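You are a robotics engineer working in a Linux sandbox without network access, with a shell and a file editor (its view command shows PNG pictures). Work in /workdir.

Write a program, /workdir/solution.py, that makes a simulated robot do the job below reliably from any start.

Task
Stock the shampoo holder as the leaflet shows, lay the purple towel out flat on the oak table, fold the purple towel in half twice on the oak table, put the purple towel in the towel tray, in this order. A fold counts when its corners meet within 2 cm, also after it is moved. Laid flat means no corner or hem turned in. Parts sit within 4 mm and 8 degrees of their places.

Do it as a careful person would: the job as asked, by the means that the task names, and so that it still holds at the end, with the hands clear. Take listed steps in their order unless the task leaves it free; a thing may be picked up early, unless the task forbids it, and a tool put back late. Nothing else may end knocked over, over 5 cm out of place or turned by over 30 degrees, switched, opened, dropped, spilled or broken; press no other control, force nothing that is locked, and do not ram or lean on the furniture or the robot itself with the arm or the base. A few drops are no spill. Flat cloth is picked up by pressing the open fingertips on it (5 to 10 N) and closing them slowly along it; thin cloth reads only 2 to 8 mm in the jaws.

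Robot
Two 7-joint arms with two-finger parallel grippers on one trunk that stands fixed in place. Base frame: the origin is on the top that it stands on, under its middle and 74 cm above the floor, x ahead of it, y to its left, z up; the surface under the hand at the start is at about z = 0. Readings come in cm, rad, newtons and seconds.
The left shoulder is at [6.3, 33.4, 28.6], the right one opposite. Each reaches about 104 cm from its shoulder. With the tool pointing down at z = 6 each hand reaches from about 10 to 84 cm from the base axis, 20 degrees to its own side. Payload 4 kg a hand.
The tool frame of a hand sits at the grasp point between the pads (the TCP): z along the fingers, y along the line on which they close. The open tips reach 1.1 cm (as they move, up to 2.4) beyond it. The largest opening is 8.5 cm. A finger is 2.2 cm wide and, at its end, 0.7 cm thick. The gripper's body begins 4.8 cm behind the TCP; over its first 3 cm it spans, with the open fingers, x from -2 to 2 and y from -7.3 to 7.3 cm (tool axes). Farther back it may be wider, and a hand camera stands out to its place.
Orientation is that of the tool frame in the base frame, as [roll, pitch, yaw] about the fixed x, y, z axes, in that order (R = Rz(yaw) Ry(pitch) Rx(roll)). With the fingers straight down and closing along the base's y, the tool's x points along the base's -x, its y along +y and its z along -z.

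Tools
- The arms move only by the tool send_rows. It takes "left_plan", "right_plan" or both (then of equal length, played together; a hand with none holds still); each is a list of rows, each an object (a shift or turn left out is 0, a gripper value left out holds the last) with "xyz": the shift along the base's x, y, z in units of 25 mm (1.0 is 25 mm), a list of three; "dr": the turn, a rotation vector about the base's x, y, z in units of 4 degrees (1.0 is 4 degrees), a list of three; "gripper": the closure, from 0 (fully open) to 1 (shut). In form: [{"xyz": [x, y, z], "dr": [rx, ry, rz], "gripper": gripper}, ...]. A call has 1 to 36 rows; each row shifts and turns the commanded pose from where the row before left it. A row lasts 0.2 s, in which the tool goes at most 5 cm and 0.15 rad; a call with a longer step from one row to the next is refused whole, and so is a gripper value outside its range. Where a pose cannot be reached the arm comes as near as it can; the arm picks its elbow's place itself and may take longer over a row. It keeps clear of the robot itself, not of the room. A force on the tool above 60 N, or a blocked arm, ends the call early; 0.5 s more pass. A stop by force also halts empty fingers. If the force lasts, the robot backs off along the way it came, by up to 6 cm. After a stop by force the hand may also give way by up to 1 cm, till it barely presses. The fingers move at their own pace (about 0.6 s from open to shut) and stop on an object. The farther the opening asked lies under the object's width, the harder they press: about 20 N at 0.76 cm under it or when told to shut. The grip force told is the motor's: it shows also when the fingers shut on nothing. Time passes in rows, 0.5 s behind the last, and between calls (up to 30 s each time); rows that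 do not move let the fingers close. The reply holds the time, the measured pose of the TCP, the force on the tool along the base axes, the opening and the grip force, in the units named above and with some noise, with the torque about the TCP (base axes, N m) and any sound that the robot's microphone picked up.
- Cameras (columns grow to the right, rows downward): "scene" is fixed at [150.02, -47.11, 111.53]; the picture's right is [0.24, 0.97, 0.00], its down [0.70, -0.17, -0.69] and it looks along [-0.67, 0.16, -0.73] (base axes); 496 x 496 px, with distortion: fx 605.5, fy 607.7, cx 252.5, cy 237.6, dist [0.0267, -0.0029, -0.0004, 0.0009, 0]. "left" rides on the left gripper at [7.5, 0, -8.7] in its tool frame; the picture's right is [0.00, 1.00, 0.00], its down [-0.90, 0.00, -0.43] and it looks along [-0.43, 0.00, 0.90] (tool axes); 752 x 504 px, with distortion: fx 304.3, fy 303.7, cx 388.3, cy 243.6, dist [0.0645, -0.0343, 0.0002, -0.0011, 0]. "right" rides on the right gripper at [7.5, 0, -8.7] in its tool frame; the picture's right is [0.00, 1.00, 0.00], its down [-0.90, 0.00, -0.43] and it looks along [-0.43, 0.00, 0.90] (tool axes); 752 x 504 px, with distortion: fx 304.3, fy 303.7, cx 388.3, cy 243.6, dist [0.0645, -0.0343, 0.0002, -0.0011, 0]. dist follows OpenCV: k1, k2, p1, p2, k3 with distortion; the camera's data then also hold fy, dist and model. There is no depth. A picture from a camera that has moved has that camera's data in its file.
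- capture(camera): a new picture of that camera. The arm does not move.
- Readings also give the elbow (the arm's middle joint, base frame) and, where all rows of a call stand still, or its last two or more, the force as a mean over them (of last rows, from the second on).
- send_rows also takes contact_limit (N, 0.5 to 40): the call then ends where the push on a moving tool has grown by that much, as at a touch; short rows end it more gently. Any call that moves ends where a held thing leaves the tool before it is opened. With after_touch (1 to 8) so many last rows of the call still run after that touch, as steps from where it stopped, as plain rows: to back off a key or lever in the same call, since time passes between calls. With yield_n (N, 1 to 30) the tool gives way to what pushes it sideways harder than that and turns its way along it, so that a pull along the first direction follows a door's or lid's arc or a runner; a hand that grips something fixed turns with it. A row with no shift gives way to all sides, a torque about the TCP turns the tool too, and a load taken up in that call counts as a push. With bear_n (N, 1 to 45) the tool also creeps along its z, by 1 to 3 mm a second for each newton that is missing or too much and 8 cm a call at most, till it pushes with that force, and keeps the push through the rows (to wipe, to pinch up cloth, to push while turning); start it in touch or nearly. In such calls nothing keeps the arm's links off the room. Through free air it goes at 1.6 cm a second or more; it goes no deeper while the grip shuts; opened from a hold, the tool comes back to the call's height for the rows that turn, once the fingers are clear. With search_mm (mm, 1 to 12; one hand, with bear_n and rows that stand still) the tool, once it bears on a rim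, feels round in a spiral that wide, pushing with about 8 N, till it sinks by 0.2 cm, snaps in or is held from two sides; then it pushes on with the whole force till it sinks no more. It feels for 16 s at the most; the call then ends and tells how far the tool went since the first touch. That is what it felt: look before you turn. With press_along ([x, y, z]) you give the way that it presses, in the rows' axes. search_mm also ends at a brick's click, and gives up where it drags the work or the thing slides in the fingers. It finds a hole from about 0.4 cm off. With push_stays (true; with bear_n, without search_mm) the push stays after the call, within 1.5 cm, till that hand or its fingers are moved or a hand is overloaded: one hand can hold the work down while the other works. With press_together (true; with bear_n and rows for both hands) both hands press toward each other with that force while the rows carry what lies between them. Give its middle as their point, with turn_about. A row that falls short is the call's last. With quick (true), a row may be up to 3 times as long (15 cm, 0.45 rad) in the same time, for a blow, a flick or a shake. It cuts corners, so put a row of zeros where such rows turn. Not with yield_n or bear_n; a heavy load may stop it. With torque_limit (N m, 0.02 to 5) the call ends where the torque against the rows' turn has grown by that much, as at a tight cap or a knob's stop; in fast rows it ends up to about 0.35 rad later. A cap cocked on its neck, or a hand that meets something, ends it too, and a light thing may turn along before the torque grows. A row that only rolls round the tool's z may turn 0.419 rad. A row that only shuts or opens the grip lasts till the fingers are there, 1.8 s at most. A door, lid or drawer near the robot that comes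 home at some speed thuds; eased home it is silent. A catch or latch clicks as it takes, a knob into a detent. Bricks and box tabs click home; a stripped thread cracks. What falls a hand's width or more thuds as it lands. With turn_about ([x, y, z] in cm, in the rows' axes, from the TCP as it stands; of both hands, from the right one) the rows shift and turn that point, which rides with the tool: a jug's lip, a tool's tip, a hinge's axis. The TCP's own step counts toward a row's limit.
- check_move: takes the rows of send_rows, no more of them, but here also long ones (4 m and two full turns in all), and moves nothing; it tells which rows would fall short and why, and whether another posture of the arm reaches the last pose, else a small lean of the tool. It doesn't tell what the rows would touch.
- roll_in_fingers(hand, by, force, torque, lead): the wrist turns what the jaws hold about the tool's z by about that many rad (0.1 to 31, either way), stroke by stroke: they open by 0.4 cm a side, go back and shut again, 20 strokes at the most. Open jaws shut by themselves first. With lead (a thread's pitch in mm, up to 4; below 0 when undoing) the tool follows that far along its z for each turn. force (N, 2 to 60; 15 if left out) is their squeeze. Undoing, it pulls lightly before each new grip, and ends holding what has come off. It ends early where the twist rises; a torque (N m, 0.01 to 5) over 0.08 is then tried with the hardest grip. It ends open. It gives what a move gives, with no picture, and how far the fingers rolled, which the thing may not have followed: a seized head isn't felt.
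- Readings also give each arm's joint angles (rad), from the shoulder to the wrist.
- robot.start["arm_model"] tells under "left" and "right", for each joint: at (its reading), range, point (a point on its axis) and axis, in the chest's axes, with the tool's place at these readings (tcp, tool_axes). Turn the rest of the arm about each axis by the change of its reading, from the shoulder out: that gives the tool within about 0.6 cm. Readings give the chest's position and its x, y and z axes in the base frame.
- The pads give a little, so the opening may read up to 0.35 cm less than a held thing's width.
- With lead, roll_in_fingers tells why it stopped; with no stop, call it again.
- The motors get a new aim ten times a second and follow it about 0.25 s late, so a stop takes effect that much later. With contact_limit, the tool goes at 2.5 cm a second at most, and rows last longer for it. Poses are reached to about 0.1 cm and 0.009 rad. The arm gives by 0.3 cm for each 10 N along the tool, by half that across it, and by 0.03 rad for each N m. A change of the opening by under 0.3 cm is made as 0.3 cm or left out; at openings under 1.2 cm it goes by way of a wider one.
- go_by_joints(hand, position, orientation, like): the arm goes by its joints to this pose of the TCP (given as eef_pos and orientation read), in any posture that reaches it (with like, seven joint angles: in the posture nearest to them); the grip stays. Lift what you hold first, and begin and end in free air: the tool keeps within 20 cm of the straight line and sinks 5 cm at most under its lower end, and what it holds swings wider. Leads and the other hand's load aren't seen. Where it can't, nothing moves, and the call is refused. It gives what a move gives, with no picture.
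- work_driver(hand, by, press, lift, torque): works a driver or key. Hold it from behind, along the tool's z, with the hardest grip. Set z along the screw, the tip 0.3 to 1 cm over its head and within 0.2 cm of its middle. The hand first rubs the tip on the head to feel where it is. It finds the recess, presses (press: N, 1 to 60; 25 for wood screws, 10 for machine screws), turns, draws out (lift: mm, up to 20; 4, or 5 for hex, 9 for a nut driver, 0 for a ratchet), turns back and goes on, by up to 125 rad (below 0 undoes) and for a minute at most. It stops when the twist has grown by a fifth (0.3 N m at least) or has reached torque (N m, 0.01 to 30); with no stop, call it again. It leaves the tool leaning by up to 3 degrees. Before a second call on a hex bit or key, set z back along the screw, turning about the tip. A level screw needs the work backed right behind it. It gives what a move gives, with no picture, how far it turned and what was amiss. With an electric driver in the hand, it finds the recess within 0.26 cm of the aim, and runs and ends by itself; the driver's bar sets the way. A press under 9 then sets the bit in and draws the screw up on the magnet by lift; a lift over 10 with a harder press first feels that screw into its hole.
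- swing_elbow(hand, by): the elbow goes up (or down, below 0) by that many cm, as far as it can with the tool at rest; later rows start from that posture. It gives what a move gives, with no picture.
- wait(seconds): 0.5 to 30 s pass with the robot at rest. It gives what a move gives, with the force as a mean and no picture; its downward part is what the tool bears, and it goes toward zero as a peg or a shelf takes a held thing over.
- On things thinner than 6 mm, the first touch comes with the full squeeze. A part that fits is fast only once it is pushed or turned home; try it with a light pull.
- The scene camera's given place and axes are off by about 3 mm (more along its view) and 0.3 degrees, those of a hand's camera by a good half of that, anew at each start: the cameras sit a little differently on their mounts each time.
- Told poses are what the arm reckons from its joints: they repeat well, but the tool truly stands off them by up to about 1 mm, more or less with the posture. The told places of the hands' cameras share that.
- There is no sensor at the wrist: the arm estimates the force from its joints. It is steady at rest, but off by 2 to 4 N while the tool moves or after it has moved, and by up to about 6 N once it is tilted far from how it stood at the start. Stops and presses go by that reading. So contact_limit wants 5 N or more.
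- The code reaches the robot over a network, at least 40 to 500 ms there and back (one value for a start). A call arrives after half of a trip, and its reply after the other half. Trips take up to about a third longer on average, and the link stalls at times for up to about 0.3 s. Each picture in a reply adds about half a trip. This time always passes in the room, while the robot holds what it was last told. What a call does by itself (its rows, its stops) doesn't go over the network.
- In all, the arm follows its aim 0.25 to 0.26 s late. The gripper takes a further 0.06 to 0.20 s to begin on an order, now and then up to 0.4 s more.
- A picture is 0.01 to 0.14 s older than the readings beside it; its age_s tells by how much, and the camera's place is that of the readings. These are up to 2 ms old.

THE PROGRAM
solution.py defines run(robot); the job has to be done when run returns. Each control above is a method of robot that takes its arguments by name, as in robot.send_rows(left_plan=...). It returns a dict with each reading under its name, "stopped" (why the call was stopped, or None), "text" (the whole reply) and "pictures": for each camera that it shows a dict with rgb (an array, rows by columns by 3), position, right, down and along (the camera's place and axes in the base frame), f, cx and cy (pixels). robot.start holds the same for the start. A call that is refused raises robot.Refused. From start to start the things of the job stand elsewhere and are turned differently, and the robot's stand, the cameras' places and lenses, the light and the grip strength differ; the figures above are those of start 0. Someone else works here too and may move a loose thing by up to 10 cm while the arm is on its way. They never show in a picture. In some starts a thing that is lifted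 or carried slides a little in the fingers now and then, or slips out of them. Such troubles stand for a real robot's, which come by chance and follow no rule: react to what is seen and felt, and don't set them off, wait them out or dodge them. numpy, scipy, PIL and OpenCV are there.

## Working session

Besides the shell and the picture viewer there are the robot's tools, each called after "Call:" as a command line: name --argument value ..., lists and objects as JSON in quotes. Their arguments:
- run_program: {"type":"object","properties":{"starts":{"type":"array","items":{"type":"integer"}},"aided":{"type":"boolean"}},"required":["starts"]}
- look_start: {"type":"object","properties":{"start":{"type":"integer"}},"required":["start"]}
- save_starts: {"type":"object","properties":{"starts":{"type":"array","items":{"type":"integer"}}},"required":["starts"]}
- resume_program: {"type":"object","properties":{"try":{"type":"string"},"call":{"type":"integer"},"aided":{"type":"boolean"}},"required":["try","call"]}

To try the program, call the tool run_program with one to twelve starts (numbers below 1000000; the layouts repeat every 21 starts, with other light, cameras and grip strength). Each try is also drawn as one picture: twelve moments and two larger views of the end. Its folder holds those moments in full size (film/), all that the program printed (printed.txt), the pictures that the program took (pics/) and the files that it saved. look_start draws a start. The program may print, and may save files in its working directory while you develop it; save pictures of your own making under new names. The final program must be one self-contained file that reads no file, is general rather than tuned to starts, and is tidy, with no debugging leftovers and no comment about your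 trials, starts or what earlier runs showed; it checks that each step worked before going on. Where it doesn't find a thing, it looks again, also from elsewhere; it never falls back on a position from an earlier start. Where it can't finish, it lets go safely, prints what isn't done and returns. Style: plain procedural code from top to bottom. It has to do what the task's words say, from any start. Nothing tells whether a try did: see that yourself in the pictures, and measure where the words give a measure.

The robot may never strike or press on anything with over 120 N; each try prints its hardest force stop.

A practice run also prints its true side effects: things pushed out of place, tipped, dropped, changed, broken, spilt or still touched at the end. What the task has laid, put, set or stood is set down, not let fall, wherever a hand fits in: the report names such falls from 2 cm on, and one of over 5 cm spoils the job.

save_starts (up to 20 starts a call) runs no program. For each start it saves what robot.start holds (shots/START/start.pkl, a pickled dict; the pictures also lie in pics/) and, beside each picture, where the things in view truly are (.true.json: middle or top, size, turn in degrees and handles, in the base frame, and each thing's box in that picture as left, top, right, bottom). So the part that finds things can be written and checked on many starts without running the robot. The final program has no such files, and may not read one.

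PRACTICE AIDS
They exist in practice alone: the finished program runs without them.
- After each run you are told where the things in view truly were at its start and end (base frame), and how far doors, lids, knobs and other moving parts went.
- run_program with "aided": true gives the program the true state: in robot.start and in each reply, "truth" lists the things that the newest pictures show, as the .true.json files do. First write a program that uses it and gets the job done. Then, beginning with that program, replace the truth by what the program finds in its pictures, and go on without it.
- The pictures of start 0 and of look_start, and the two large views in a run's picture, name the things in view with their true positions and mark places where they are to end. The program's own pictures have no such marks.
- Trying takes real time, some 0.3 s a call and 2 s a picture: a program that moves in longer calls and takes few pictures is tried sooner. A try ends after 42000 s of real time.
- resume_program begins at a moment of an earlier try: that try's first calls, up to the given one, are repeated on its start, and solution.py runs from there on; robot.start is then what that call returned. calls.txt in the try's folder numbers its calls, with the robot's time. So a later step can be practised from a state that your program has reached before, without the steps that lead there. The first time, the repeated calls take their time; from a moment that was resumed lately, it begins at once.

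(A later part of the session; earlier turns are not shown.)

```bash
cd /workdir && cat f1all.py; python3 f1all.py 058 059 | cut -c1-220 | head -130
```

```text
import re,sys,glob,numpy as np
T=lambda l:np.array(eval(re.search(r'T (\[\[.*?\]\])',l)[1])); f=lambda x:' '.join(f'{a:5.1f}' for a in np.ravel(x)); R=[]
for d in sorted(sum((glob.glob(f'runs/{a}_*') for a in sys.argv[1:]),[])):
    try: L=open(d+'/log.txt').read().split('\n')
    except: continue
    for i,l in enumerate(L):
        if 'plan F1' not in l: continue
        seg=L[i:i+60]; j=next((k for k,x in enumerate(seg) if '] towel [' in x and ' T [[' in x),None)
        if j is None: continue
        seg=seg[:j+1]; pin=[x for x in seg if 'pinch' in x]; la=[x for x in seg if 'laid' in x and ' T [[' in x]
        if len(pin)!=2 or len(la)!=1 or any('TROUBLE' in x for x in seg): continue
        try: C0=T([x for x in L[:i] if '] towel [' in x][-1])
        except: continue
        C1=T(seg[-1]); CL=T(la[0])
        w=np.array(eval(re.findall(r'\[[-\d., ]+\]',pin[0])[2])); w/=np.linalg.norm(w); A=np.array([[w[1],-w[0]],w])
        for _ in range(2):
            P=C0[:,:2]@A.T; P-=P.mean(0); o=[int(np.argmax(P@s)) for s in ((1,1),(1,-1),(-1,-1),(-1,1))]
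            g=np.array([A@(C1[t,:2]-C1[b,:2]) for t,b in ((o[1],o[0]),(o[2],o[3]))])
            gl=np.array([A@(CL[t,:2]-C0[b,:2]) for t,b in ((o[1],o[0]),(o[2],o[3]))])
            if gl[:,0].sum()>=0: break
            A[0]*=-1
        bl=np.array([A@(CL[b,:2]-C0[b,:2]) for b in (o[0],o[3])]); b1=np.array([A@(C1[b,:2]-C0[b,:2]) for b in (o[0],o[3])])
        tp=np.array([A@(C1[t,:2]-CL[t,:2]) for t in (o[1],o[2])])
        sk=np.linalg.norm(C0[o[0],:2]-C0[o[2],:2])-np.linalg.norm(C0[o[1],:2]-C0[o[3],:2])
        R.append((d[5:8],d.split('start')[1],*g.ravel(),*gl.ravel(),*bl[:,1],*b1[:,1],*tp[:,1],sk,C0[o[0],2],C0[o[3],2],C0[o[1],2],C0[o[2],2],CL[o[1],2],CL[o[2],2]))
import pickle; pickle.dump(R,open('/tmp/f1.pkl','wb'))
for b in sorted({r[0] for r in R}):
    X=np.array([r[2:] for r in R if r[0]==b],float)
    print(b,len(X),'goal u,v far u,v',f(X[:,:4].mean(0)),'sd',f(X[:,:4].std(0)),'| laid',f(X[:,4:8].mean(0)),'| bottom at laid',f(X[:,8:10].mean(0)),'sd',f(X[:,8:10].std(0)))
print('goal u v, far u v | laid goal u v, far u v | bottom@laid g f | bottom after g f | top spring g f | diag skew | z0 bottom g f top g f | z laid')
for r in sorted((r for r in R if r[0]>='055'),key=lambda r:r[5]): print(r[0],r[1],f(r[2:6]),'|',f(r[6:10]),'|',f(r[10:12]),'|',f(r[12:14]),'|',f(r[14:16]),'|',f(r[16]),'|',f(r[17:21]),'|',f(r[21:]))
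058 26 goal u,v far u,v   0.7  -0.4   1.2   0.7 sd   0.5   0.6   0.4   1.0 | laid   0.7  -3.0   1.3  -3.6 | bottom at laid   0.1  -0.6 sd   0.5   0.6
059 28 goal u,v far u,v   0.7  -0.2   1.2   0.6 sd   0.5   0.6   0.5   1.0 | laid   0.7  -2.7   1.3  -3.4 | bottom at laid   0.1  -0.5 sd   0.5   0.6
goal u v, far u v | laid goal u v, far u v | bottom@laid g f | bottom after g f | top spring g f | diag skew | z0 bottom g f top g f | z laid
059 207   0.3  -0.2   1.0  -0.9 |  -0.1  -2.8   1.1  -3.4 |  -0.4  -0.4 |  -0.8  -0.5 |   1.8   1.9 |  -0.0 |   0.8   1.1   1.1   0.4 |   3.7   2.9
059 196   0.1  -0.9   1.2  -0.7 |   0.6  -3.0   1.4  -3.8 |  -0.3  -0.4 |  -0.9  -0.6 |   1.2   2.5 |  -0.2 |   0.3   0.3   1.0   1.1 |   3.1   2.8
059 189   0.1  -0.1   1.5  -0.5 |   0.3  -3.1   1.5  -2.6 |   0.1  -0.5 |   0.1  -0.3 |   3.1   1.8 |   0.8 |   0.7   1.5   0.9   0.5 |   1.2   2.3
059 191  -0.4  -0.2  -0.2  -0.4 |   0.2  -2.3   1.1  -3.3 |  -0.3  -0.9 |  -1.2  -1.3 |   0.9   1.6 |   0.6 |   0.5   0.3   1.3   0.6 |   2.8   3.1
058 182  -0.2   0.1   0.5  -0.4 |   0.0  -3.0   0.7  -3.7 |  -0.1  -0.1 |  -1.0   0.0 |   2.1   3.3 |  -1.3 |   0.3   0.9   0.3   0.3 |   1.1   1.4
058 166  -0.7   0.3  -0.4  -0.3 |  -0.8  -3.5   1.3  -3.4 |  -0.7  -0.1 |  -0.4  -0.1 |   3.4   3.0 |   0.4 |   1.4   0.3   0.5   0.8 |   3.1   3.6
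059 192   0.6   0.3   1.1  -0.3 |   0.8  -2.9   0.9  -3.8 |  -0.2  -0.4 |  -0.7  -0.4 |   2.5   3.2 |  -1.0 |   0.6   1.2   0.3   0.3 |   1.1   1.3
059 189  -0.1  -0.1   0.6  -0.3 |  -0.1  -3.0   1.0  -3.3 |  -0.1   0.1 |  -0.4  -0.2 |   2.4   2.8 |   0.1 |   0.9   0.9   0.3   0.3 |   1.2   1.2
059 190   0.1  -0.4   0.9  -0.2 |  -0.0  -3.1   1.1  -3.6 |  -0.4  -0.3 |  -0.8  -0.3 |   1.9   3.1 |   0.1 |   0.3   0.3   1.6   0.3 |   3.0   2.0
058 172   0.8   0.3   1.0  -0.1 |   1.2  -3.0   0.9  -3.3 |   0.1   0.1 |   0.0  -0.3 |   3.3   2.9 |  -0.1 |   1.0   0.7   0.3   0.3 |   1.1   1.2
059 198   0.5   0.2   0.7  -0.1 |  -0.3  -2.7   1.0  -3.3 |  -0.8  -1.3 |  -1.0  -1.2 |   1.9   2.0 |  -0.3 |   0.3   0.7   1.6   1.6 |   3.8   2.8
058 181   0.2  -0.1   1.1  -0.1 |  -0.4  -2.3   1.1  -3.1 |   0.6  -0.2 |  -0.3  -1.4 |   1.9   1.6 |   0.3 |   0.3   0.3   0.9   0.7 |   3.3   3.1
058 188   0.8   0.2   0.9  -0.1 |   0.8  -3.5   1.0  -3.8 |  -0.1  -0.3 |   0.1  -0.3 |   3.7   3.4 |  -0.9 |   1.5   0.4   1.5   0.3 |   2.3   1.1
059 191   0.2   0.2   1.1  -0.1 |   0.7  -3.1   1.6  -3.7 |  -0.1  -1.1 |  -0.7  -0.7 |   2.6   2.9 |   0.1 |   1.3   1.5   0.3   0.3 |   1.2   1.1
059 203  -0.2  -0.1   0.8  -0.0 |  -0.0  -3.2   0.8  -3.7 |  -0.2  -0.3 |  -0.2  -0.3 |   2.8   3.4 |  -0.4 |   0.8   0.3   0.3   0.3 |   1.1   1.3
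058 176   1.0  -0.9   1.3   0.0 |   0.9  -3.5   2.3  -3.8 |   0.3  -0.5 |  -0.5  -1.6 |   2.1   2.2 |   0.0 |   0.3   0.3   0.3   1.0 |   1.4   3.9
058 178   1.2  -0.8   1.2   0.0 |   1.2  -3.3   1.2  -3.7 |   0.8  -0.8 |   0.4  -0.4 |   2.9   3.3 |   0.9 |   0.8   1.3   0.3   0.3 |   1.5   1.2
058 179   0.4  -1.3   1.0   0.0 |   0.5  -2.9   1.7  -3.9 |  -0.1  -1.0 |  -0.4  -1.2 |   1.2   2.8 |   0.1 |   0.3   0.3   0.9   1.2 |   2.7   3.8
058 184   0.7  -0.8   1.1   0.1 |   0.4  -3.1   0.8  -3.8 |  -0.1  -0.6 |  -0.1  -0.5 |   2.2   3.4 |  -0.5 |   0.3   0.6   0.3   0.3 |   3.2   1.2
058 188   0.0  -1.1   1.4   0.1 |   0.2  -3.5   1.4  -3.3 |  -0.5   0.2 |  -1.3   0.4 |   1.1   3.8 |   0.2 |   0.3   1.4   0.8   0.7 |   2.9   2.5
058 176   0.9  -1.2   1.5   0.1 |   1.0  -3.2   2.1  -3.4 |   0.2  -0.5 |  -0.1  -0.9 |   1.9   2.6 |  -0.2 |   0.3   0.3   1.4   1.0 |   3.2   3.8
059 198   1.0  -0.9   1.4   0.2 |   0.8  -2.7   1.3  -3.4 |   0.8  -0.1 |   0.7  -0.4 |   2.5   3.2 |   0.4 |   0.5   0.6   0.6   1.3 |   3.1   3.2
059 199   1.1   0.1   1.4   0.2 |   1.4  -2.8   1.2  -3.4 |   0.4  -0.5 |   0.1  -0.5 |   3.0   3.2 |  -0.4 |   1.3   0.6   0.3   0.3 |   1.6   1.2
058 180   0.6  -0.8   1.1   0.2 |   0.6  -3.0   1.5  -4.7 |  -0.6  -2.0 |  -0.4  -1.6 |   1.8   3.3 |  -0.3 |   1.0   1.4   0.3   0.3 |   1.9   1.2
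058 182   0.5  -0.5   0.9   0.3 |   0.4  -3.2   1.1  -3.4 |   0.2  -0.0 |  -0.6  -0.0 |   2.1   3.7 |   0.2 |   0.4   1.5   0.3   0.6 |   1.0   1.4
058 181   0.9  -0.8   1.4   0.3 |  -0.1  -2.5   1.7  -2.8 |   0.3  -0.5 |  -0.1  -0.7 |   1.6   2.4 |   0.4 |   0.3   0.7   1.4   1.1 |   3.6   3.1
059 189   0.6   0.8   0.5   0.4 |   0.9  -2.1   0.4  -3.2 |  -0.3   0.0 |   0.0  -0.1 |   2.9   3.5 |  -0.0 |   1.4   1.1   0.7   0.3 |   1.2   1.2
058 172   0.2  -0.5   0.6   0.4 |   0.7  -3.0   1.6  -3.7 |  -0.7  -0.2 |  -0.9  -0.3 |   1.6   3.7 |  -0.0 |   0.7   0.3   1.4   1.2 |   2.7   3.3
059 207   0.7   0.1   1.0   0.4 |   1.0  -2.4   0.8  -2.9 |   0.2   0.1 |  -0.2  -0.4 |   2.3   2.9 |  -0.4 |   1.4   0.9   0.3   0.3 |   1.1   1.2
058 149   0.3  -0.5   1.1   0.4 |   0.1  -3.2   0.9  -3.6 |  -0.1  -0.6 |  -0.7  -0.5 |   2.0   3.5 |   0.0 |   0.3   0.3   0.9   0.3 |   2.9   1.6
058 184   1.2  -0.8   1.5   0.4 |   1.7  -3.2   1.1  -3.5 |   0.4  -0.6 |   0.2  -0.6 |   2.6   3.2 |   0.1 |   0.3   1.0   0.3   0.3 |   1.1   1.2
058 178   1.3   0.2   1.2   0.4 |   1.6  -3.2   0.9  -3.4 |  -0.1  -2.1 |  -0.0  -2.1 |   3.4   1.7 |  -0.8 |   0.9   0.3   0.3   0.3 |   1.5   1.3
058 153   0.9  -0.6   1.3   0.5 |   1.5  -3.2   1.5  -4.4 |   0.1   0.0 |   0.3   0.0 |   2.9   4.9 |  -0.1 |   0.3   0.3   1.6   1.1 |   3.1   1.8
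059 203   0.5  -1.2   1.9   0.6 |   0.8  -2.9   2.5  -3.8 |   1.1  -1.1 |   1.1  -1.1 |   2.9   3.4 |   0.3 |   0.3   0.3   0.3   1.4 |   1.4   4.0
059 204   1.4  -0.5   1.7   0.7 |   1.1  -3.0   1.8  -3.7 |   0.7  -1.6 |  -1.0  -2.5 |   1.5   1.9 |   0.6 |   1.1   1.3   0.3   0.8 |   2.4   3.3
059 192   1.0   0.0   1.4   0.7 |   1.1  -2.8   0.9  -3.3 |   0.1  -0.7 |  -0.1  -0.3 |   2.6   3.8 |  -0.7 |   1.5   1.4   0.6   0.3 |   1.2   1.2
059 196   0.3   0.1   0.5   0.8 |  -0.3  -3.0   0.9  -3.9 |  -0.4  -1.0 |  -0.8  -0.8 |   2.3   3.9 |  -0.0 |   0.3   0.3   1.5   0.4 |   3.6   1.2
059 190   0.9  -1.3   1.3   0.9 |   1.0  -2.7   1.9  -3.7 |   0.0  -0.6 |  -0.1  -0.5 |   1.3   4.2 |   0.7 |   1.2   0.3   1.5   1.3 |   2.7   2.1
059 201   1.3  -1.3   1.6   1.0 |   0.7  -2.8   1.5  -3.2 |   0.3  -1.0 |  -0.1  -1.0 |   1.3   3.2 |   0.6 |   1.2   1.1   0.7   0.3 |   1.4   1.2
059 204   1.3  -0.9   2.6   1.0 |  -0.0  -2.6   2.4  -4.2 |   1.1   0.1 |  -1.0  -0.7 |   0.7   4.5 |  -0.5 |   1.3   0.3   0.7   0.8 |   3.3   3.4
059 190   1.2  -0.6   1.4   1.0 |   1.0  -2.5   1.5  -3.8 |  -0.3  -0.1 |  -0.5  -0.8 |   1.4   4.0 |  -0.4 |   1.1   0.4   1.0   0.3 |   2.6   1.8
058 166   1.4  -0.3   1.2   1.1 |   1.4  -2.7   1.2  -3.2 |   0.7  -0.9 |   0.3  -1.6 |   2.7   2.7 |   0.5 |   1.1   1.0   0.3   0.3 |   1.7   1.0
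059 204   1.4   0.0   1.5   1.2 |   1.7  -2.9   1.2  -3.7 |   0.3  -1.6 |   0.5  -2.4 |   3.4   2.5 |  -0.2 |   1.5   0.8   0.3   0.3 |   1.5   1.2
058 179   0.9  -0.7   1.6   1.3 |   0.8  -3.2   1.0  -3.7 |   0.7  -0.5 |   0.6  -0.4 |   3.1   4.6 |   0.2 |   0.3   0.4   0.6   1.1 |   1.8   2.8
058 181   1.4  -0.1   1.1   1.5 |   0.7  -2.1   1.3  -2.9 |  -0.1  -1.2 |   0.0  -1.0 |   2.1   3.4 |  -0.2 |   1.4   0.3   1.4   0.7 |   3.4   1.5
059 198   0.7  -0.3   1.6   1.8 |   0.7  -2.9   1.5  -2.9 |  -0.0  -0.2 |  -0.1  -0.2 |   2.5   4.5 |  -0.1 |   0.3   0.6   0.3   1.6 |   2.0   2.9
059 207   1.1  -0.0   1.2   1.8 |   1.3  -2.7   0.9  -3.0 |   0.1  -1.1 |   0.2  -1.2 |   2.9   3.7 |  -0.3 |   1.4   0.3   0.3   0.3 |   1.2   1.1
059 191   1.5   0.3   1.7   2.0 |  -0.1  -2.4   1.7  -2.6 |   0.6   0.8 |   0.5   0.8 |   3.2   5.4 |   0.4 |   0.6   0.3   1.0   0.7 |   3.9   3.6
058 180   0.9   0.2   1.3   2.1 |   1.0  -2.8   0.9  -4.1 |   0.3  -0.1 |   0.2   0.7 |   3.2   6.9 |   0.2 |   0.3   1.4   0.3   0.3 |   1.5   1.7
059 201   1.1   1.1   1.7   3.0 |   1.7  -2.0   0.6  -3.4 |   0.7  -0.1 |   0.6   0.4 |   3.6   6.8 |   0.8 |   0.3   1.5   0.3   0.3 |   1.6   1.4
059 201   1.4   0.9   1.6   3.0 |   1.9  -2.1   0.8  -3.5 |   0.3  -0.3 |  -0.3  -0.0 |   2.7   6.5 |   0.8 |   0.5   1.0   0.4   0.3 |   1.5   1.3
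058 166   1.6   1.0   1.6   3.0 |   1.0  -2.8   1.4  -3.3 |  -0.6  -0.5 |  -2.0  -0.1 |   1.8   6.2 |   0.0 |   1.1   1.4   0.7   0.6 |   2.6   1.9
058 180   1.3  -1.2   2.1   3.0 |   0.1  -2.7   2.1  -3.4 |   1.2  -0.4 |   0.9  -0.5 |   2.4   5.9 |   0.3 |   1.4   1.0   1.1   0.3 |   3.5   1.2
058 153   0.8  -0.6   1.4   3.2 |   1.1  -3.2   1.5  -3.7 |   0.3  -1.1 |   0.6  -0.9 |   3.2   6.0 |   0.6 |   0.3   0.3   1.5   1.1 |   3.0   1.5
```

```bash
cd /workdir && for r in 059_start201 058_start180 058_start166 059_start191; do echo == $r; grep -A22 "plan F1" runs/$r/log.txt | grep -v "elbow" | cut -c1-200 | sed -n 1,16p; done; grep -n "" runs/059_start201/calls.txt | sed -n 245,262p | cut -c1-200
```

```text
== 059_start201
[477] plan F1 5.1
[486]    shot 57 left call 251
[486] pinch left [22.9, 54.8] [1.0, -0.09] tilt -0.2 shift -0.35 1.0
[493]    shut True -0.1 0.29 [0.4, -0.6, 1.5]
[502]    shot 58 right call 258
[502] pinch right [19.3, 14.8] [1.0, -0.09] tilt -0.0 shift -0.8 1.0
[508]    shut True -0.1 0.4 [0.0, 0.0, 1.3]
[510]    shot 59 left call 263
[510]    left behind 0.0 1.0 0.29 T [[48.9, 54.1, 1.2], [30.1, 55.7, 7.1], [26.3, 13.7, 7.0], [44.5, 11.5, 1.1]] open 0.74 top 8.5
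[510]    shot 60 right call 265
[510]    left behind 0.0 1.0 0.4 T [[48.9, 54.1, 1.2], [30.1, 55.8, 7.1], [26.3, 13.7, 7.0], [44.5, 11.5, 1.1]] open 0.74 top 8.5
[515]    laid [0.29, 0.4] T [[49.0, 54.1, 1.4], [46.0, 54.8, 1.4], [42.3, 13.4, 1.2], [44.4, 11.6, 1.1]] open 0.51 top 2.7 gaps 01:3.1 32:2.8 03:42.7 12:41.6 02:41.2 13:43.2
[527]    shot 61 left call 273
[527] towel [40.47, 33.98, 1.51] [44.99, 14.03] area 0.503 1 T [[48.6, 54.4, 1.2], [47.4, 55.8, 1.5], [45.5, 13.1, 2.3], [44.4, 11.6, 1.1]] open 0.52 top 2.3 gaps 01:1.8 32:1.9 03:43.0 12:42.7 02:41.4
[527] sizes [[44.38, 44.37], [13.07, 12.92]] 0.901 tray -20.7
[527] STAGE 2
== 058_start180
[439] plan F1 5.1
[448]    shot 53 left call 228
[448] pinch left [21.8, 54.0] [1.0, -0.08] tilt -0.2 shift -0.1 1.0
[456]    shut True -0.1 0.51 [1.1, 1.1, -0.5]
[465]    shot 54 right call 235
[465] pinch right [18.7, 13.9] [1.0, -0.08] tilt -0.0 shift -0.7 1.0
[473]    shut True -0.1 0.44 [1.1, 1.6, -1.2]
[475]    shot 55 left call 240
[475]    left behind 0.0 1.0 0.51 T [[48.0, 53.6, 1.3], [29.0, 54.1, 9.2], [25.7, 13.1, 6.9], [44.2, 10.7, 1.0]] open 0.76 top 9.2
[475]    shot 56 right call 242
[475]    left behind 0.0 1.0 0.44 T [[48.0, 53.6, 1.3], [29.0, 54.1, 9.2], [25.7, 13.2, 7.0], [44.2, 10.7, 1.0]] open 0.76 top 9.2
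[480]    laid [0.51, 0.44] T [[48.7, 53.5, 1.5], [44.8, 53.8, 3.5], [41.7, 13.0, 1.2], [44.5, 11.0, 1.1]] open 0.48 top 3.5 gaps 01:3.9 32:3.4 03:42.7 12:40.9 02:41.1 13:42.8
[493]    shot 57 left call 250
[496]    shot 58 left call 252
[496] towel [40.89, 33.44, 1.55] [44.48, 14.25] area 0.512 2 T [[48.4, 53.8, 1.0], [47.3, 55.2, 0.6], [47.6, 12.9, 0.7], [44.4, 11.0, 1.1]] open 0.52 top 1.9 gaps 01:1.8 32:3.7 03:43.0 12:42.3 02:40.9
[496] sizes [[44.01, 43.09], [13.51, 13.05]] 0.913 tray -20.06
== 058_start166
[434] plan F1 7.9
[440]    shot 56 left call 241
[440] pinch left [22.5, 55.0] [1.0, -0.02] tilt -0.2 shift -0.3 1.0
[447]    shut True -0.1 0.43 [-0.2, -1.0, -0.2]
[455]    shot 57 right call 247
[455] pinch right [21.6, 15.0] [1.0, -0.02] tilt -0.0 shift -0.75 1.0
[461]    shut True -0.1 0.43 [0.9, 2.1, 0.3]
[463]    shot 58 left call 252
[463]    left behind 0.0 1.0 0.43 T [[28.7, 13.6, 6.9], [47.2, 13.0, 1.0], [48.3, 56.0, 1.1], [29.7, 57.2, 7.4]] open 0.75 top 8.8
[463]    shot 59 right call 254
[463]    left behind 0.0 1.0 0.43 T [[28.7, 13.6, 6.9], [47.2, 13.0, 1.0], [48.3, 56.0, 1.1], [29.7, 57.2, 7.4]] open 0.76 top 8.8
[467]    laid [0.43, 0.43] T [[44.2, 14.4, 1.0], [46.5, 12.9, 1.0], [49.0, 55.9, 0.8], [45.6, 57.5, 1.7]] open 0.5 top 3.3 gaps 01:2.7 32:3.8 03:43.1 12:43.1 02:41.8 13:44.6
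[481]    shot 60 left call 263
[481] towel [41.54, 35.37, 1.55] [44.64, 13.63] area 0.507 1 T [[46.9, 14.1, 1.7], [45.8, 12.9, 0.9], [48.6, 56.0, 0.8], [48.3, 57.4, 1.5]] open 0.51 top 2.2 gaps 01:1.6 32:1.4 03:43.3 12:43.2 02:41.9
[481] sizes [[43.7, 44.27], [13.12, 12.89]] 0.942 tray -27.46
[481] STAGE 2
== 059_start191
[468] plan F1 9.0
[476]    shot 56 left call 253
[476] pinch left [15.5, 59.2] [1.0, 0.05] tilt -0.2 shift -0.4 1.0
[483]    shut True -0.1 0.36 [1.2, 0.9, -0.4]
[492]    shot 57 right call 260
[492] pinch right [17.4, 19.7] [1.0, 0.05] tilt -0.0 shift -0.85 1.0
[498]    shut True -0.1 0.27 [0.4, 1.5, 0.5]
[500]    shot 58 left call 265
[500]    left behind 0.0 1.0 0.36 T [[24.7, 18.7, 8.6], [43.0, 18.8, 0.5], [40.9, 62.3, 0.3], [22.5, 60.7, 9.1]] open 0.75 top 9.1
[500]    shot 59 right call 267
[500]    left behind 0.0 1.0 0.27 T [[24.7, 18.7, 8.6], [43.0, 18.8, 0.5], [40.9, 62.3, 0.3], [22.5, 60.7, 9.1]] open 0.75 top 9.1
[503]    laid [0.36, 0.27] T [[41.2, 18.4, 2.8], [43.2, 18.9, 0.4], [40.4, 62.1, 0.3], [38.1, 60.7, 3.1]] open 0.53 top 3.1 gaps 01:2.1 32:2.7 03:42.4 12:43.3 02:43.7 13:42.1
[516]    shot 60 left call 275
[516] towel [35.77, 40.65, 1.63] [43.72, 14.41] area 0.495 1 T [[42.1, 19.3, 1.0], [42.3, 18.9, 0.4], [40.0, 62.2, 0.3], [39.6, 62.4, 1.3]] open 0.51 top 1.8 gaps 01:0.4 32:0.4 03:43.2 12:43.4 02:43.0
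[516] sizes [[42.96, 42.94], [12.92, 12.85]] 0.889 tray -26.94
[516] STAGE 2
245:245 475.1 s capture
246:246 477.1 s send_rows
247:247 477.3 s capture
248:248 477.7 s check_move
249:249 484.4 s send_rows
250:250 486.2 s swing_elbow
251:251 486.4 s capture
252:252 487.6 s send_rows
253:253 490.0 s send_rows
254:254 493.1 s send_rows
255:255 497.1 s send_rows
256:256 500.0 s send_rows
257:257 501.5 s swing_elbow
258:258 501.7 s capture
259:259 502.7 s send_rows
260:260 505.0 s send_rows
261:261 508.1 s send_rows
262:262 510.5 s send_rows
```

```bash
cd /workdir; ls; wc -l src/*.py; cat build.sh; cat exp/r5.py
```

```text
__pycache__
build.sh
ca.py
carry.py
carry2.py
cb.py
cc.py
cev.py
cfit.py
colstat.py
crop.py
cshow.py
ctab.py
cv.py
dev.py
exp
f1all.py
fa.py
fb.py
fit4.py
fit5.py
fit6.py
fit7.py
flat.py
fm.py
fold.py
fold1.py
la.py
lg.sh
lib0.py
maps.py
mock.py
mont.py
pa.py
pairs.py
pics
queue.json
ra.py
res.py
runs
scan.sh
scan.txt
seq.py
sh.py
shots
solution.py
src
start0
strokes.py
sv.py
t_194.py
t_carry.py
t_col.py
t_core.py
t_cr.py
t_dim.py
t_dim2.py
t_dim3.py
t_dir.py
t_elb.py
t_eye.py
t_f.py
t_f2.py
t_h.py
t_hand.py
t_hold.py
t_hold2.py
t_hold3.py
t_k4.py
t_k9.py
t_leaf.py
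t_lean.py
t_ly.py
t_nad.py
t_or.py
t_pl.py
t_pl2.py
t_see.py
t_see2.py
t_slide.py
t_sp.py
t_sv.py
t_sv2.py
t_tr.py
t_tw.py
t_tw2.py
t_tw3.py
t_v.py
tab.py
trayp.py
tw.py
v
worlds.pkl
worlds.py
   381 src/a_core.py
   405 src/b_see.py
   430 src/c_stock.py
   427 src/d_towel.py
   186 src/d_view.py
   274 src/e_fold.py
    17 src/e_main.py
    69 src/z_dev.py
  2189 total
#!/bin/bash
cd /workdir; cat src/[a-e]_*.py src/z_dev.py "$@" > solution.py; python3 -m py_compile solution.py && wc -l solution.py

LIMIT = 1500
class Timeout(BaseException): pass
_obs = observe_towel
def observe_towel(*a):
    if state['reading']['clock'] > LIMIT and (not a or a[0] < 1.0) or state['reading']['clock'] > LIMIT + 130: raise Timeout()
    return _obs(*a)
_unfold = unfold
def unfold(outline):
    if state['reading']['clock'] > LIMIT - 150: raise Timeout()
    _unfold(outline)
_settle = settle_in_tray
def settle_in_tray(outline):
    good = _settle(outline)
    log('SETTLED', good, tt())
    for z in dice.permutation([1.2, 1.5, 1.8, 2.35])[:3]:
        shift = 2.0 * direction(dice.integers(8) * np.pi / 4)
        for sign in (1, -1):
            with suppress(Trouble):
                corner = np.array(TRUTH['purple towel']['own_corners'])[:, :2].mean(0) + (0.5, 0.3) @ state['ways']
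                stroke(corner, state['ways'], sign * shift, float(z))
    return False
_run1 = run
def run(robot):
    global dice
    dice = np.random.default_rng(int(abs(robot.start['left_eef_pos'][0]) * 1000))
    try: _run1(robot)
    except Timeout: log('TIMEOUT')
    except Exception: log(traceback.format_exc())
```

```bash
cd /workdir; cat src/a_core.py
```

```text
"""Stock the shampoo holder, then flatten, fold and put away the purple towel.

Lengths are in cm, angles in rad. A pose is (position, rotation matrix) of a hand's TCP;
a path is the same pair with one more leading axis.
"""
import itertools
from contextlib import suppress

import cv2
import numpy as np
from scipy import ndimage, optimize
from scipy.spatial.transform import Rotation

HANDS = ('left', 'right')
SIDE = {'left': 1, 'right': -1}
SHOULDER = {'left': np.array([6.0, 33.0, 28.6]), 'right': np.array([6.0, -33.0, 28.6])}
UPPER_ARM, FOREARM, HAND_LENGTH = 42.08, 31.43, 30.95
CAMERA = np.array([7.5, 0.0, -8.7])
OPEN = 8.5
HEADINGS = np.radians(np.arange(0, 360, 15))
UP = np.array([0.0, 0.0, 1.0])

state = {}       # the robot and its latest readings
world = {}       # name -> (x, y, yaw) of each thing as last seen
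frames = {}      # name -> (foot, rotation) of each part for the holder, with z along its axis
blocks = {}      # name -> rounded boxes (x, y, yaw, half length, half width, radius, top) to keep clear of
stocked = set()  # the parts that sit in the holder
lost = set()     # the parts that have to be looked for
random = np.random.default_rng(0)


class Trouble(Exception):
    """A step did not go as planned."""


# ---------------------------------------------------------------- geometry

def wrap(angle):
    return (angle + np.pi) % (2 * np.pi) - np.pi


def length(v):
    return np.linalg.norm(v, axis=-1)


def unit(v):
    return v / np.maximum(length(v), 1e-9)[..., None]


def direction(angle):
    return np.stack([np.cos(angle), np.sin(angle)], -1)


def bearing(v):
    return np.arctan2(v[..., 1], v[..., 0])


def normal(v):
    return np.stack([-v[..., 1], v[..., 0]], -1)


def at_height(xy, z):
    xy = np.asarray(xy, float)[..., :2]
    return np.concatenate([xy, np.broadcast_to(z, xy.shape[:-1])[..., None]], -1)


def placed(place, points):
    """Points given in a thing's own frame, in the base frame."""
    points = np.array(points, float)
    axis = direction(place[2])
    points[..., :2] = place[:2] + points[..., :1] * axis + points[..., 1:2] * normal(axis)
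    return points


def rectangle(size):
    return np.array([[1, 1], [-1, 1], [-1, -1], [1, -1]]) * np.array(size) / 2


def turned(vector):
    return Rotation.from_rotvec(vector).as_matrix()


def tool(heading, tilt=0.0, roll=0.0):
    """Fingers down, camera facing along heading; tilt swings the fingers forward, roll to the left."""
    return Rotation.from_euler('ZXY', [heading, roll, np.pi - tilt]).as_matrix()


def heading_of(rotation):
    return bearing(rotation[..., :2, 1]) - np.pi / 2


def fingertip(opening):
    """How far the tips reach beyond the TCP at this opening."""
    return 5.7 * np.sqrt(1 - ((opening / 2 - 0.6) / 5.7) ** 2) - 3.3


# ---------------------------------------------------------------- reach and clearance

def pose(hand):
    reading = state['reading']
    rotation = Rotation.from_euler('xyz', reading[hand + '_orientation']).as_matrix()
    return np.array(reading[hand + '_eef_pos'], float), rotation


def opening(hand):
    return state['reading'][hand + '_width']


def force(hand):
    return np.array(state['reading'][hand + '_force'], float)


def posture(hand, position, rotation):
    """Elbow, wrist, shoulder-to-wrist span, wrist bend and wrist twist with the elbow up."""
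    axis = rotation[..., 2]
    wrist = position - HAND_LENGTH * axis
    span = length(wrist - SHOULDER[hand])
    along = unit(wrist - SHOULDER[hand])
    ahead = np.clip((UPPER_ARM ** 2 - FOREARM ** 2 + span ** 2) / (2 * span), 0, UPPER_ARM)[..., None]
    elbow = SHOULDER[hand] + ahead * along + np.sqrt(UPPER_ARM ** 2 - ahead ** 2) * unit(UP - along[..., 2:] * along)
    forearm = unit(wrist - elbow)
    bend = np.arccos(np.clip((forearm * axis).sum(-1), -1, 1))
    hinge = np.cross(forearm, axis)
    twist = np.arctan2((hinge * rotation[..., 0]).sum(-1), (hinge * rotation[..., 1]).sum(-1))
    return elbow, wrist, span, bend, -twist % (2 * np.pi)


def slack(hand, position, rotation):
    """How far inside the arm's limits each pose lies, roughly in cm; below 0 it is out of reach."""
    _, wrist, span, bend, twist = posture(hand, position, rotation)
    offset = wrist - SHOULDER[hand]
    return np.minimum.reduce([71.5 - span, span - 26.0, 30 * (1.97 - bend), 30 * (bend - 0.3),
                              20 * (np.pi - 0.3 - abs(twist - np.pi)),
                              length(offset[..., :2]) - 14.0, 20 * (2.4 - abs(bearing(offset)))])


def hand_spheres(width):
    """Spheres (x, y, z, radius) in the tool frame that cover fingers, body, camera and wrist."""
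    tip = fingertip(width)
    half = [(0.55, width / 2 + 0.35, tip - 0.6, 0.6), (-0.55, width / 2 + 0.35, tip - 0.6, 0.6),
            (0, width / 2 + 0.4, tip - 2.2, 1.15), (0, width / 2 + 0.9, tip - 4.2, 1.6),
            (0, 0.25 * width + 3.2, -4.6, 1.7), (0, 0.12 * width + 4.3, -6.8, 2.1), (0, 1.6, -6.8, 2.1),
            (7.8, 3.0, -10.2, 2.3)]
    middle = [(7.8, 0, -10.2, 2.3), (5.0, 0, -12.5, 2.5), (0, 0, -11.0, 4.2)]
    middle += [(0, 0, -z, 4.7) for z in (15, 19, 23, 27, 31)]
    return np.array(half + [(x, -y, z, r) for x, y, z, r in half] + middle)


def spheres(hand, position, rotation, width, load=None):
    """Centres and radii for hand, load and arm at each pose, and how many of them are not on the arm.

    A load is rows of (x, y, z in the tool frame, drop straight down from there, radius)."""
    own = np.insert(hand_spheres(width), 3, 0.0, axis=1)
    own = own if load is None else np.vstack([own, load])
    centres = position[..., None, :] + own[:, :3] @ np.swapaxes(rotation, -1, -2) - own[:, 3:4] * UP
    elbow, wrist = (joint[..., None, :] for joint in posture(hand, position, rotation)[:2])
    forearm = wrist + (elbow - wrist) * np.linspace(0.2, 1, 5)[:, None]
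    upper_arm = elbow + (SHOULDER[hand] - elbow) * np.linspace(0.12, 0.84, 7)[:, None]
    return np.concatenate([centres, forearm, upper_arm], -2), np.r_[own[:, 4], [4.8] * 5, [5.0] * 7], len(own)


def box_distance(points, boxes):
    """Distance of each point from the nearest of the rounded boxes."""
    x, y, yaw, half_x, half_y, radius, top = np.array(boxes, float).T
    dx, dy = points[..., :1] - x, points[..., 1:2] - y
    a = abs(dx * np.cos(yaw) + dy * np.sin(yaw)) - half_x
    b = abs(dy * np.cos(yaw) - dx * np.sin(yaw)) - half_y
    side = np.hypot(np.maximum(a, 0), np.maximum(b, 0)) + np.minimum(np.maximum(a, b), 0) - radius
    above = points[..., 2:] - top
    return (np.hypot(np.maximum(side, 0), np.maximum(above, 0)) + np.minimum(np.maximum(side, above), 0)).min(-1)


def stand_boxes(hands=HANDS):
    """The robot's camera post and the feet of the given arms."""
    feet = [(*SHOULDER[hand][:2], 0, 0, 0, 5.5, 35) for hand in hands]
    return [(0, 0, 0, 0, 0, 6.0, 16), (0, 0, 0, 0, 0, 3.5, 150)] + feet


def other(hand):
    return HANDS[1 - HANDS.index(hand)]


def arms_apart(first, second):
    gaps = length(first[0][..., :, None, :] - second[0][..., None, :, :]) - first[1][:, None] - second[1]
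    return gaps.min((-1, -2))


def clearance(hand, path, width, load=None, ignore=(), alone=False):
    """The least gap to things, the stand and (unless alone) the other arm at each pose."""
    centres, radii, count = spheres(hand, *path, width, load)
    boxes = stand_boxes([other(hand)]) + [box for name in blocks if name not in ignore for box in blocks[name]]
    gap = (box_distance(centres, boxes) - radii).min(-1)
    gap = np.minimum(gap, (box_distance(centres, stand_boxes([hand])[-1:]) - radii)[..., :count].min(-1))
    gap = np.minimum(gap, (centres[..., 2] - radii)[..., radii > 1.8].min(-1))
    if not alone:
        resting = spheres(other(hand), *pose(other(hand)), opening(other(hand)))
        gap = np.minimum(gap, arms_apart((centres, radii), resting) - 3.0)
    return gap


def leaned(hand, position, rotation, wanted=1.0):
    """The pose leaned outward or inward just enough to be within reach."""
    angles = np.array(sorted(np.arange(-0.6, 1.25, 0.05), key=abs))
    axis = at_height(-normal(unit((position - SHOULDER[hand])[:2])), 0.0)
    options = turned(angles[:, None] * axis) @ rotation
    room = slack(hand, position[None], options)
    return position, options[np.argmax(np.minimum(room, wanted))]


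# ---------------------------------------------------------------- motion

def through(routes, step=4.0):
    """Paths of equal length through the way poses of each hand, none turning past the wrist's stop."""
    paths = {hand: ([], []) for hand in routes}
    for leg in range(len(next(iter(routes.values()))) - 1):
        moves, count = {}, 1
        for hand, poses in routes.items():
            ends = poses[leg:leg + 2]
            joints = [posture(hand, *end) for end in ends]
            start, goal = (bearing(wrist - SHOULDER[hand]) + twist for _, wrist, _, _, twist in joints)
            spin = goal - start + wrap(heading_of(ends[1][1]) - heading_of(ends[0][1]) - goal + start)
            rest = Rotation.from_matrix(turned(-spin * UP) @ ends[1][1] @ ends[0][1].T).as_rotvec()
            moves[hand] = spin, rest
            count = max(count, length(ends[1][0] - ends[0][0]) / step, np.hypot(spin, length(rest)) / 0.135)
        share = np.linspace(0, 1, int(np.ceil(count)) + 1)[1:, None]
        for hand, (spin, rest) in moves.items():
            (start, rotation), (goal, _) = routes[hand][leg:leg + 2]
            paths[hand][0].append(start + share * (goal - start))
            paths[hand][1].append(turned(share * spin * UP) @ turned(share * rest) @ rotation)
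    return {hand: (np.concatenate(path[0]), np.concatenate(path[1])) for hand, path in paths.items()}


def path_through(hand, poses, step=4.0):
    return through({hand: poses}, step)[hand]


def call(control, **arguments):
    try:
        reply = getattr(state['robot'], control)(**arguments)
    except state['robot'].Refused as refusal:
        raise Trouble(f'{control} was refused: {refusal}')
    if 'left_eef_pos' in reply:
        state['reading'] = reply
    return reply


def play(paths, widths=None, **options):
    """Sends the paths, with an opening for each row if given; tells whether they ran to their end."""
    plans = {}
    for hand, (positions, rotations) in paths.items():
        here, facing = pose(hand)
        shifts = np.diff(np.vstack([here, positions]), axis=0) / 2.5
        before = np.concatenate([facing[None], rotations[:-1]])
        turns = Rotation.from_matrix(rotations @ np.swapaxes(before, 1, 2)).as_rotvec(degrees=True) / 4
        plans[hand] = [{'xyz': shift.tolist(), 'dr': turn.tolist()} for shift, turn in zip(shifts, turns)]
        if widths is not None:
            for row, width in zip(plans[hand], np.broadcast_to(widths, len(shifts))):
                row['gripper'] = float(np.clip(1 - width / OPEN, 0, 1))
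    for first in range(0, len(next(iter(plans.values()))), 36):
        reply = call('send_rows', **{hand + '_plan': rows[first:first + 36] for hand, rows in plans.items()}, **options)
        for hand, (positions, rotations) in paths.items():
            here, facing = pose(hand)
            last = min(first + 36, len(positions)) - 1
            astray = Rotation.from_matrix(facing @ rotations[last].T).magnitude()
            if reply['stopped'] or length(here - positions[last]) > 1.5 or astray > 0.12:
                return False
    return True


def move(routes, step=3.0, width=None, **options):
    """Moves each hand straight from where it is through its way poses."""
    return play(through({hand: [pose(hand)] + poses for hand, poses in routes.items()}, step), width, **options)


def set_opening(hands, width):
    row = {'gripper': float(np.clip(1 - width / OPEN, 0, 1))}
    call('send_rows', **{hand + '_plan': [row] for hand in hands})


def detours(hand, start, goal, low):
    """Ever higher and more roundabout lists of way poses between two poses; to stay low, it goes round things first."""
    positions, rotations = path_through(hand, [start, goal])

    def lifted(end, height, shift=(0.0, 0.0)):
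        return leaned(hand, at_height(end[0][:2] + shift, max(height, end[0][2])), end[1])

    def roundabout(height, scatter):
        middle = random.choice(positions), random.choice(rotations)
        return [lifted(start, random.uniform(0, height), random.normal(0, 3, 2)),
                lifted(middle, height, random.normal(0, scatter, 2)),
                lifted(goal, random.uniform(0, height), random.normal(0, 3, 2))]

    yield []
    for height in range(10, 47, 2 if low else 6):
        yield [lifted(start, height), lifted(goal, height)]
        yield from (roundabout(height, 10) for _ in range(25 * low))
    yield from (roundabout(random.uniform(12, 48), 14) for _ in range(400))


def route(hand, start, goal, width, load=None, ignore=(), step=4.0):
    """A path that is within reach and clear of everything, or None. A load is kept low and over the table."""
    ends = np.array([start[0], goal[0]]), np.array([start[1], goal[1]])
    end_gaps, end_slack = clearance(hand, ends, width, load, ignore), slack(hand, *ends)
    if arms_apart(spheres(hand, *goal, width), spheres(other(hand), *pose(other(hand)), opening(other(hand)))) < 1.5:
        return None
    for ways in detours(hand, start, goal, load is not None):
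        positions, rotations = path = path_through(hand, [start] + ways + [goal], min(step, 2.5))
        if slack(hand, *path).min() < min(0, end_slack.min() - 0.3):
            continue
        if load is not None and within(world['table'], TABLE, positions).min() < min(10, within(world['table'], TABLE, ends[0]).min() - 2):
            continue
        from_ends = length(positions[:, None] - ends[0])
        needed = np.minimum(2.5, (end_gaps - 0.3 + 0.2 * from_ends).min(1))
        if (clearance(hand, path, width, load, ignore) >= needed).all():
            return path_through(hand, [start] + ways + [goal], step)
    return None


def raise_elbow(hand):
    """The elbow drifts sideways as the wrist turns; this brings it back to the top, where all plans assume it."""
    off = posture(hand, *pose(hand))[0] - state['reading'][hand + '_elbow']
    if length(off) > 9:
        t = state['reading']['clock']
        call('swing_elbow', hand=hand, by=float(off[2] + 1))
        log('   elbow', r1(off), r1(posture(hand, *pose(hand))[0] - state['reading'][hand + '_elbow']), r1(state['reading']['clock'] - t))


def travel(hand, goal, width=None, load=None, ignore=(), step=4.0):
    """Takes a hand round all obstacles to a pose, setting its opening on the way if one is given."""
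    path = route(hand, pose(hand), goal, max(opening(hand), width or 0), load, ignore, step)
    if path is None:
        raise Trouble(f'the {hand} hand has no free way')
    for first in range(0, len(path[0]), 14):
        raise_elbow(hand)
        if not play({hand: [part[first:first + 14] for part in path]}, width):
            raise Trouble(f'the {hand} hand did not arrive')
    raise_elbow(hand)


def overhead(hand, azimuth, radius=42.0, height=42.0, tilt=-0.45):
    """A high pose, its azimuth counted toward the arm's own side."""
    azimuth *= SIDE[hand]
    return at_height(SHOULDER[hand][:2] + radius * direction(azimuth), height), tool(azimuth + np.pi, tilt)


def contorted(hand):
    """Whether the shoulder has swung through to its other posture, which lies close to the joints' stops."""
    return abs(state['reading'][hand + '_joint angles'][2]) > 1.6


def park(hand):
    goal = overhead(hand, 0.7, radius=38.0, height=38.0, tilt=-0.2)
    if length(pose(hand)[0] - goal[0]) > 1:
        travel(hand, goal, OPEN)
    if contorted(hand):
        log('   contorted', hand)
        straighten(hand, goal)


def straighten(hand, goal):
    """Lifts a hand clear, then goes to a high pose in the elbow-up posture that all plans assume."""
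    position, rotation = pose(hand)
    if position[2] < 36:
        inward = unit(position - SHOULDER[hand])[:2] * np.clip(length((position - SHOULDER[hand])[:2]) - 55, 0, 6)
        move({hand: [(at_height(position[:2] - inward, 37.0), rotation)]})
    elbow, wrist, span, bend, twist = posture(hand, *goal)
    flex = np.arccos((span ** 2 - UPPER_ARM ** 2 - FOREARM ** 2) / (2 * UPPER_ARM * FOREARM))
    joints = [-SIDE[hand] * bearing(wrist - SHOULDER[hand]), np.arccos(unit(elbow - SHOULDER[hand])[2]),
              0, flex, 0, bend, SIDE[hand] * (np.pi - twist)]
    call('go_by_joints', hand=hand, position=goal[0].tolist(), like=[float(angle) for angle in joints],
         orientation=Rotation.from_matrix(goal[1]).as_euler('xyz').tolist())


def draw_back():
    """Takes both hands up and out of the way, by their joints if no planned way gets them there."""
    for hand in sorted(HANDS, key=lambda hand: -pose(hand)[0][2]):
        try:
            park(hand)
        except Trouble:
            with suppress(Trouble):
                straighten(hand, overhead(hand, *SURVEY[0]))
```

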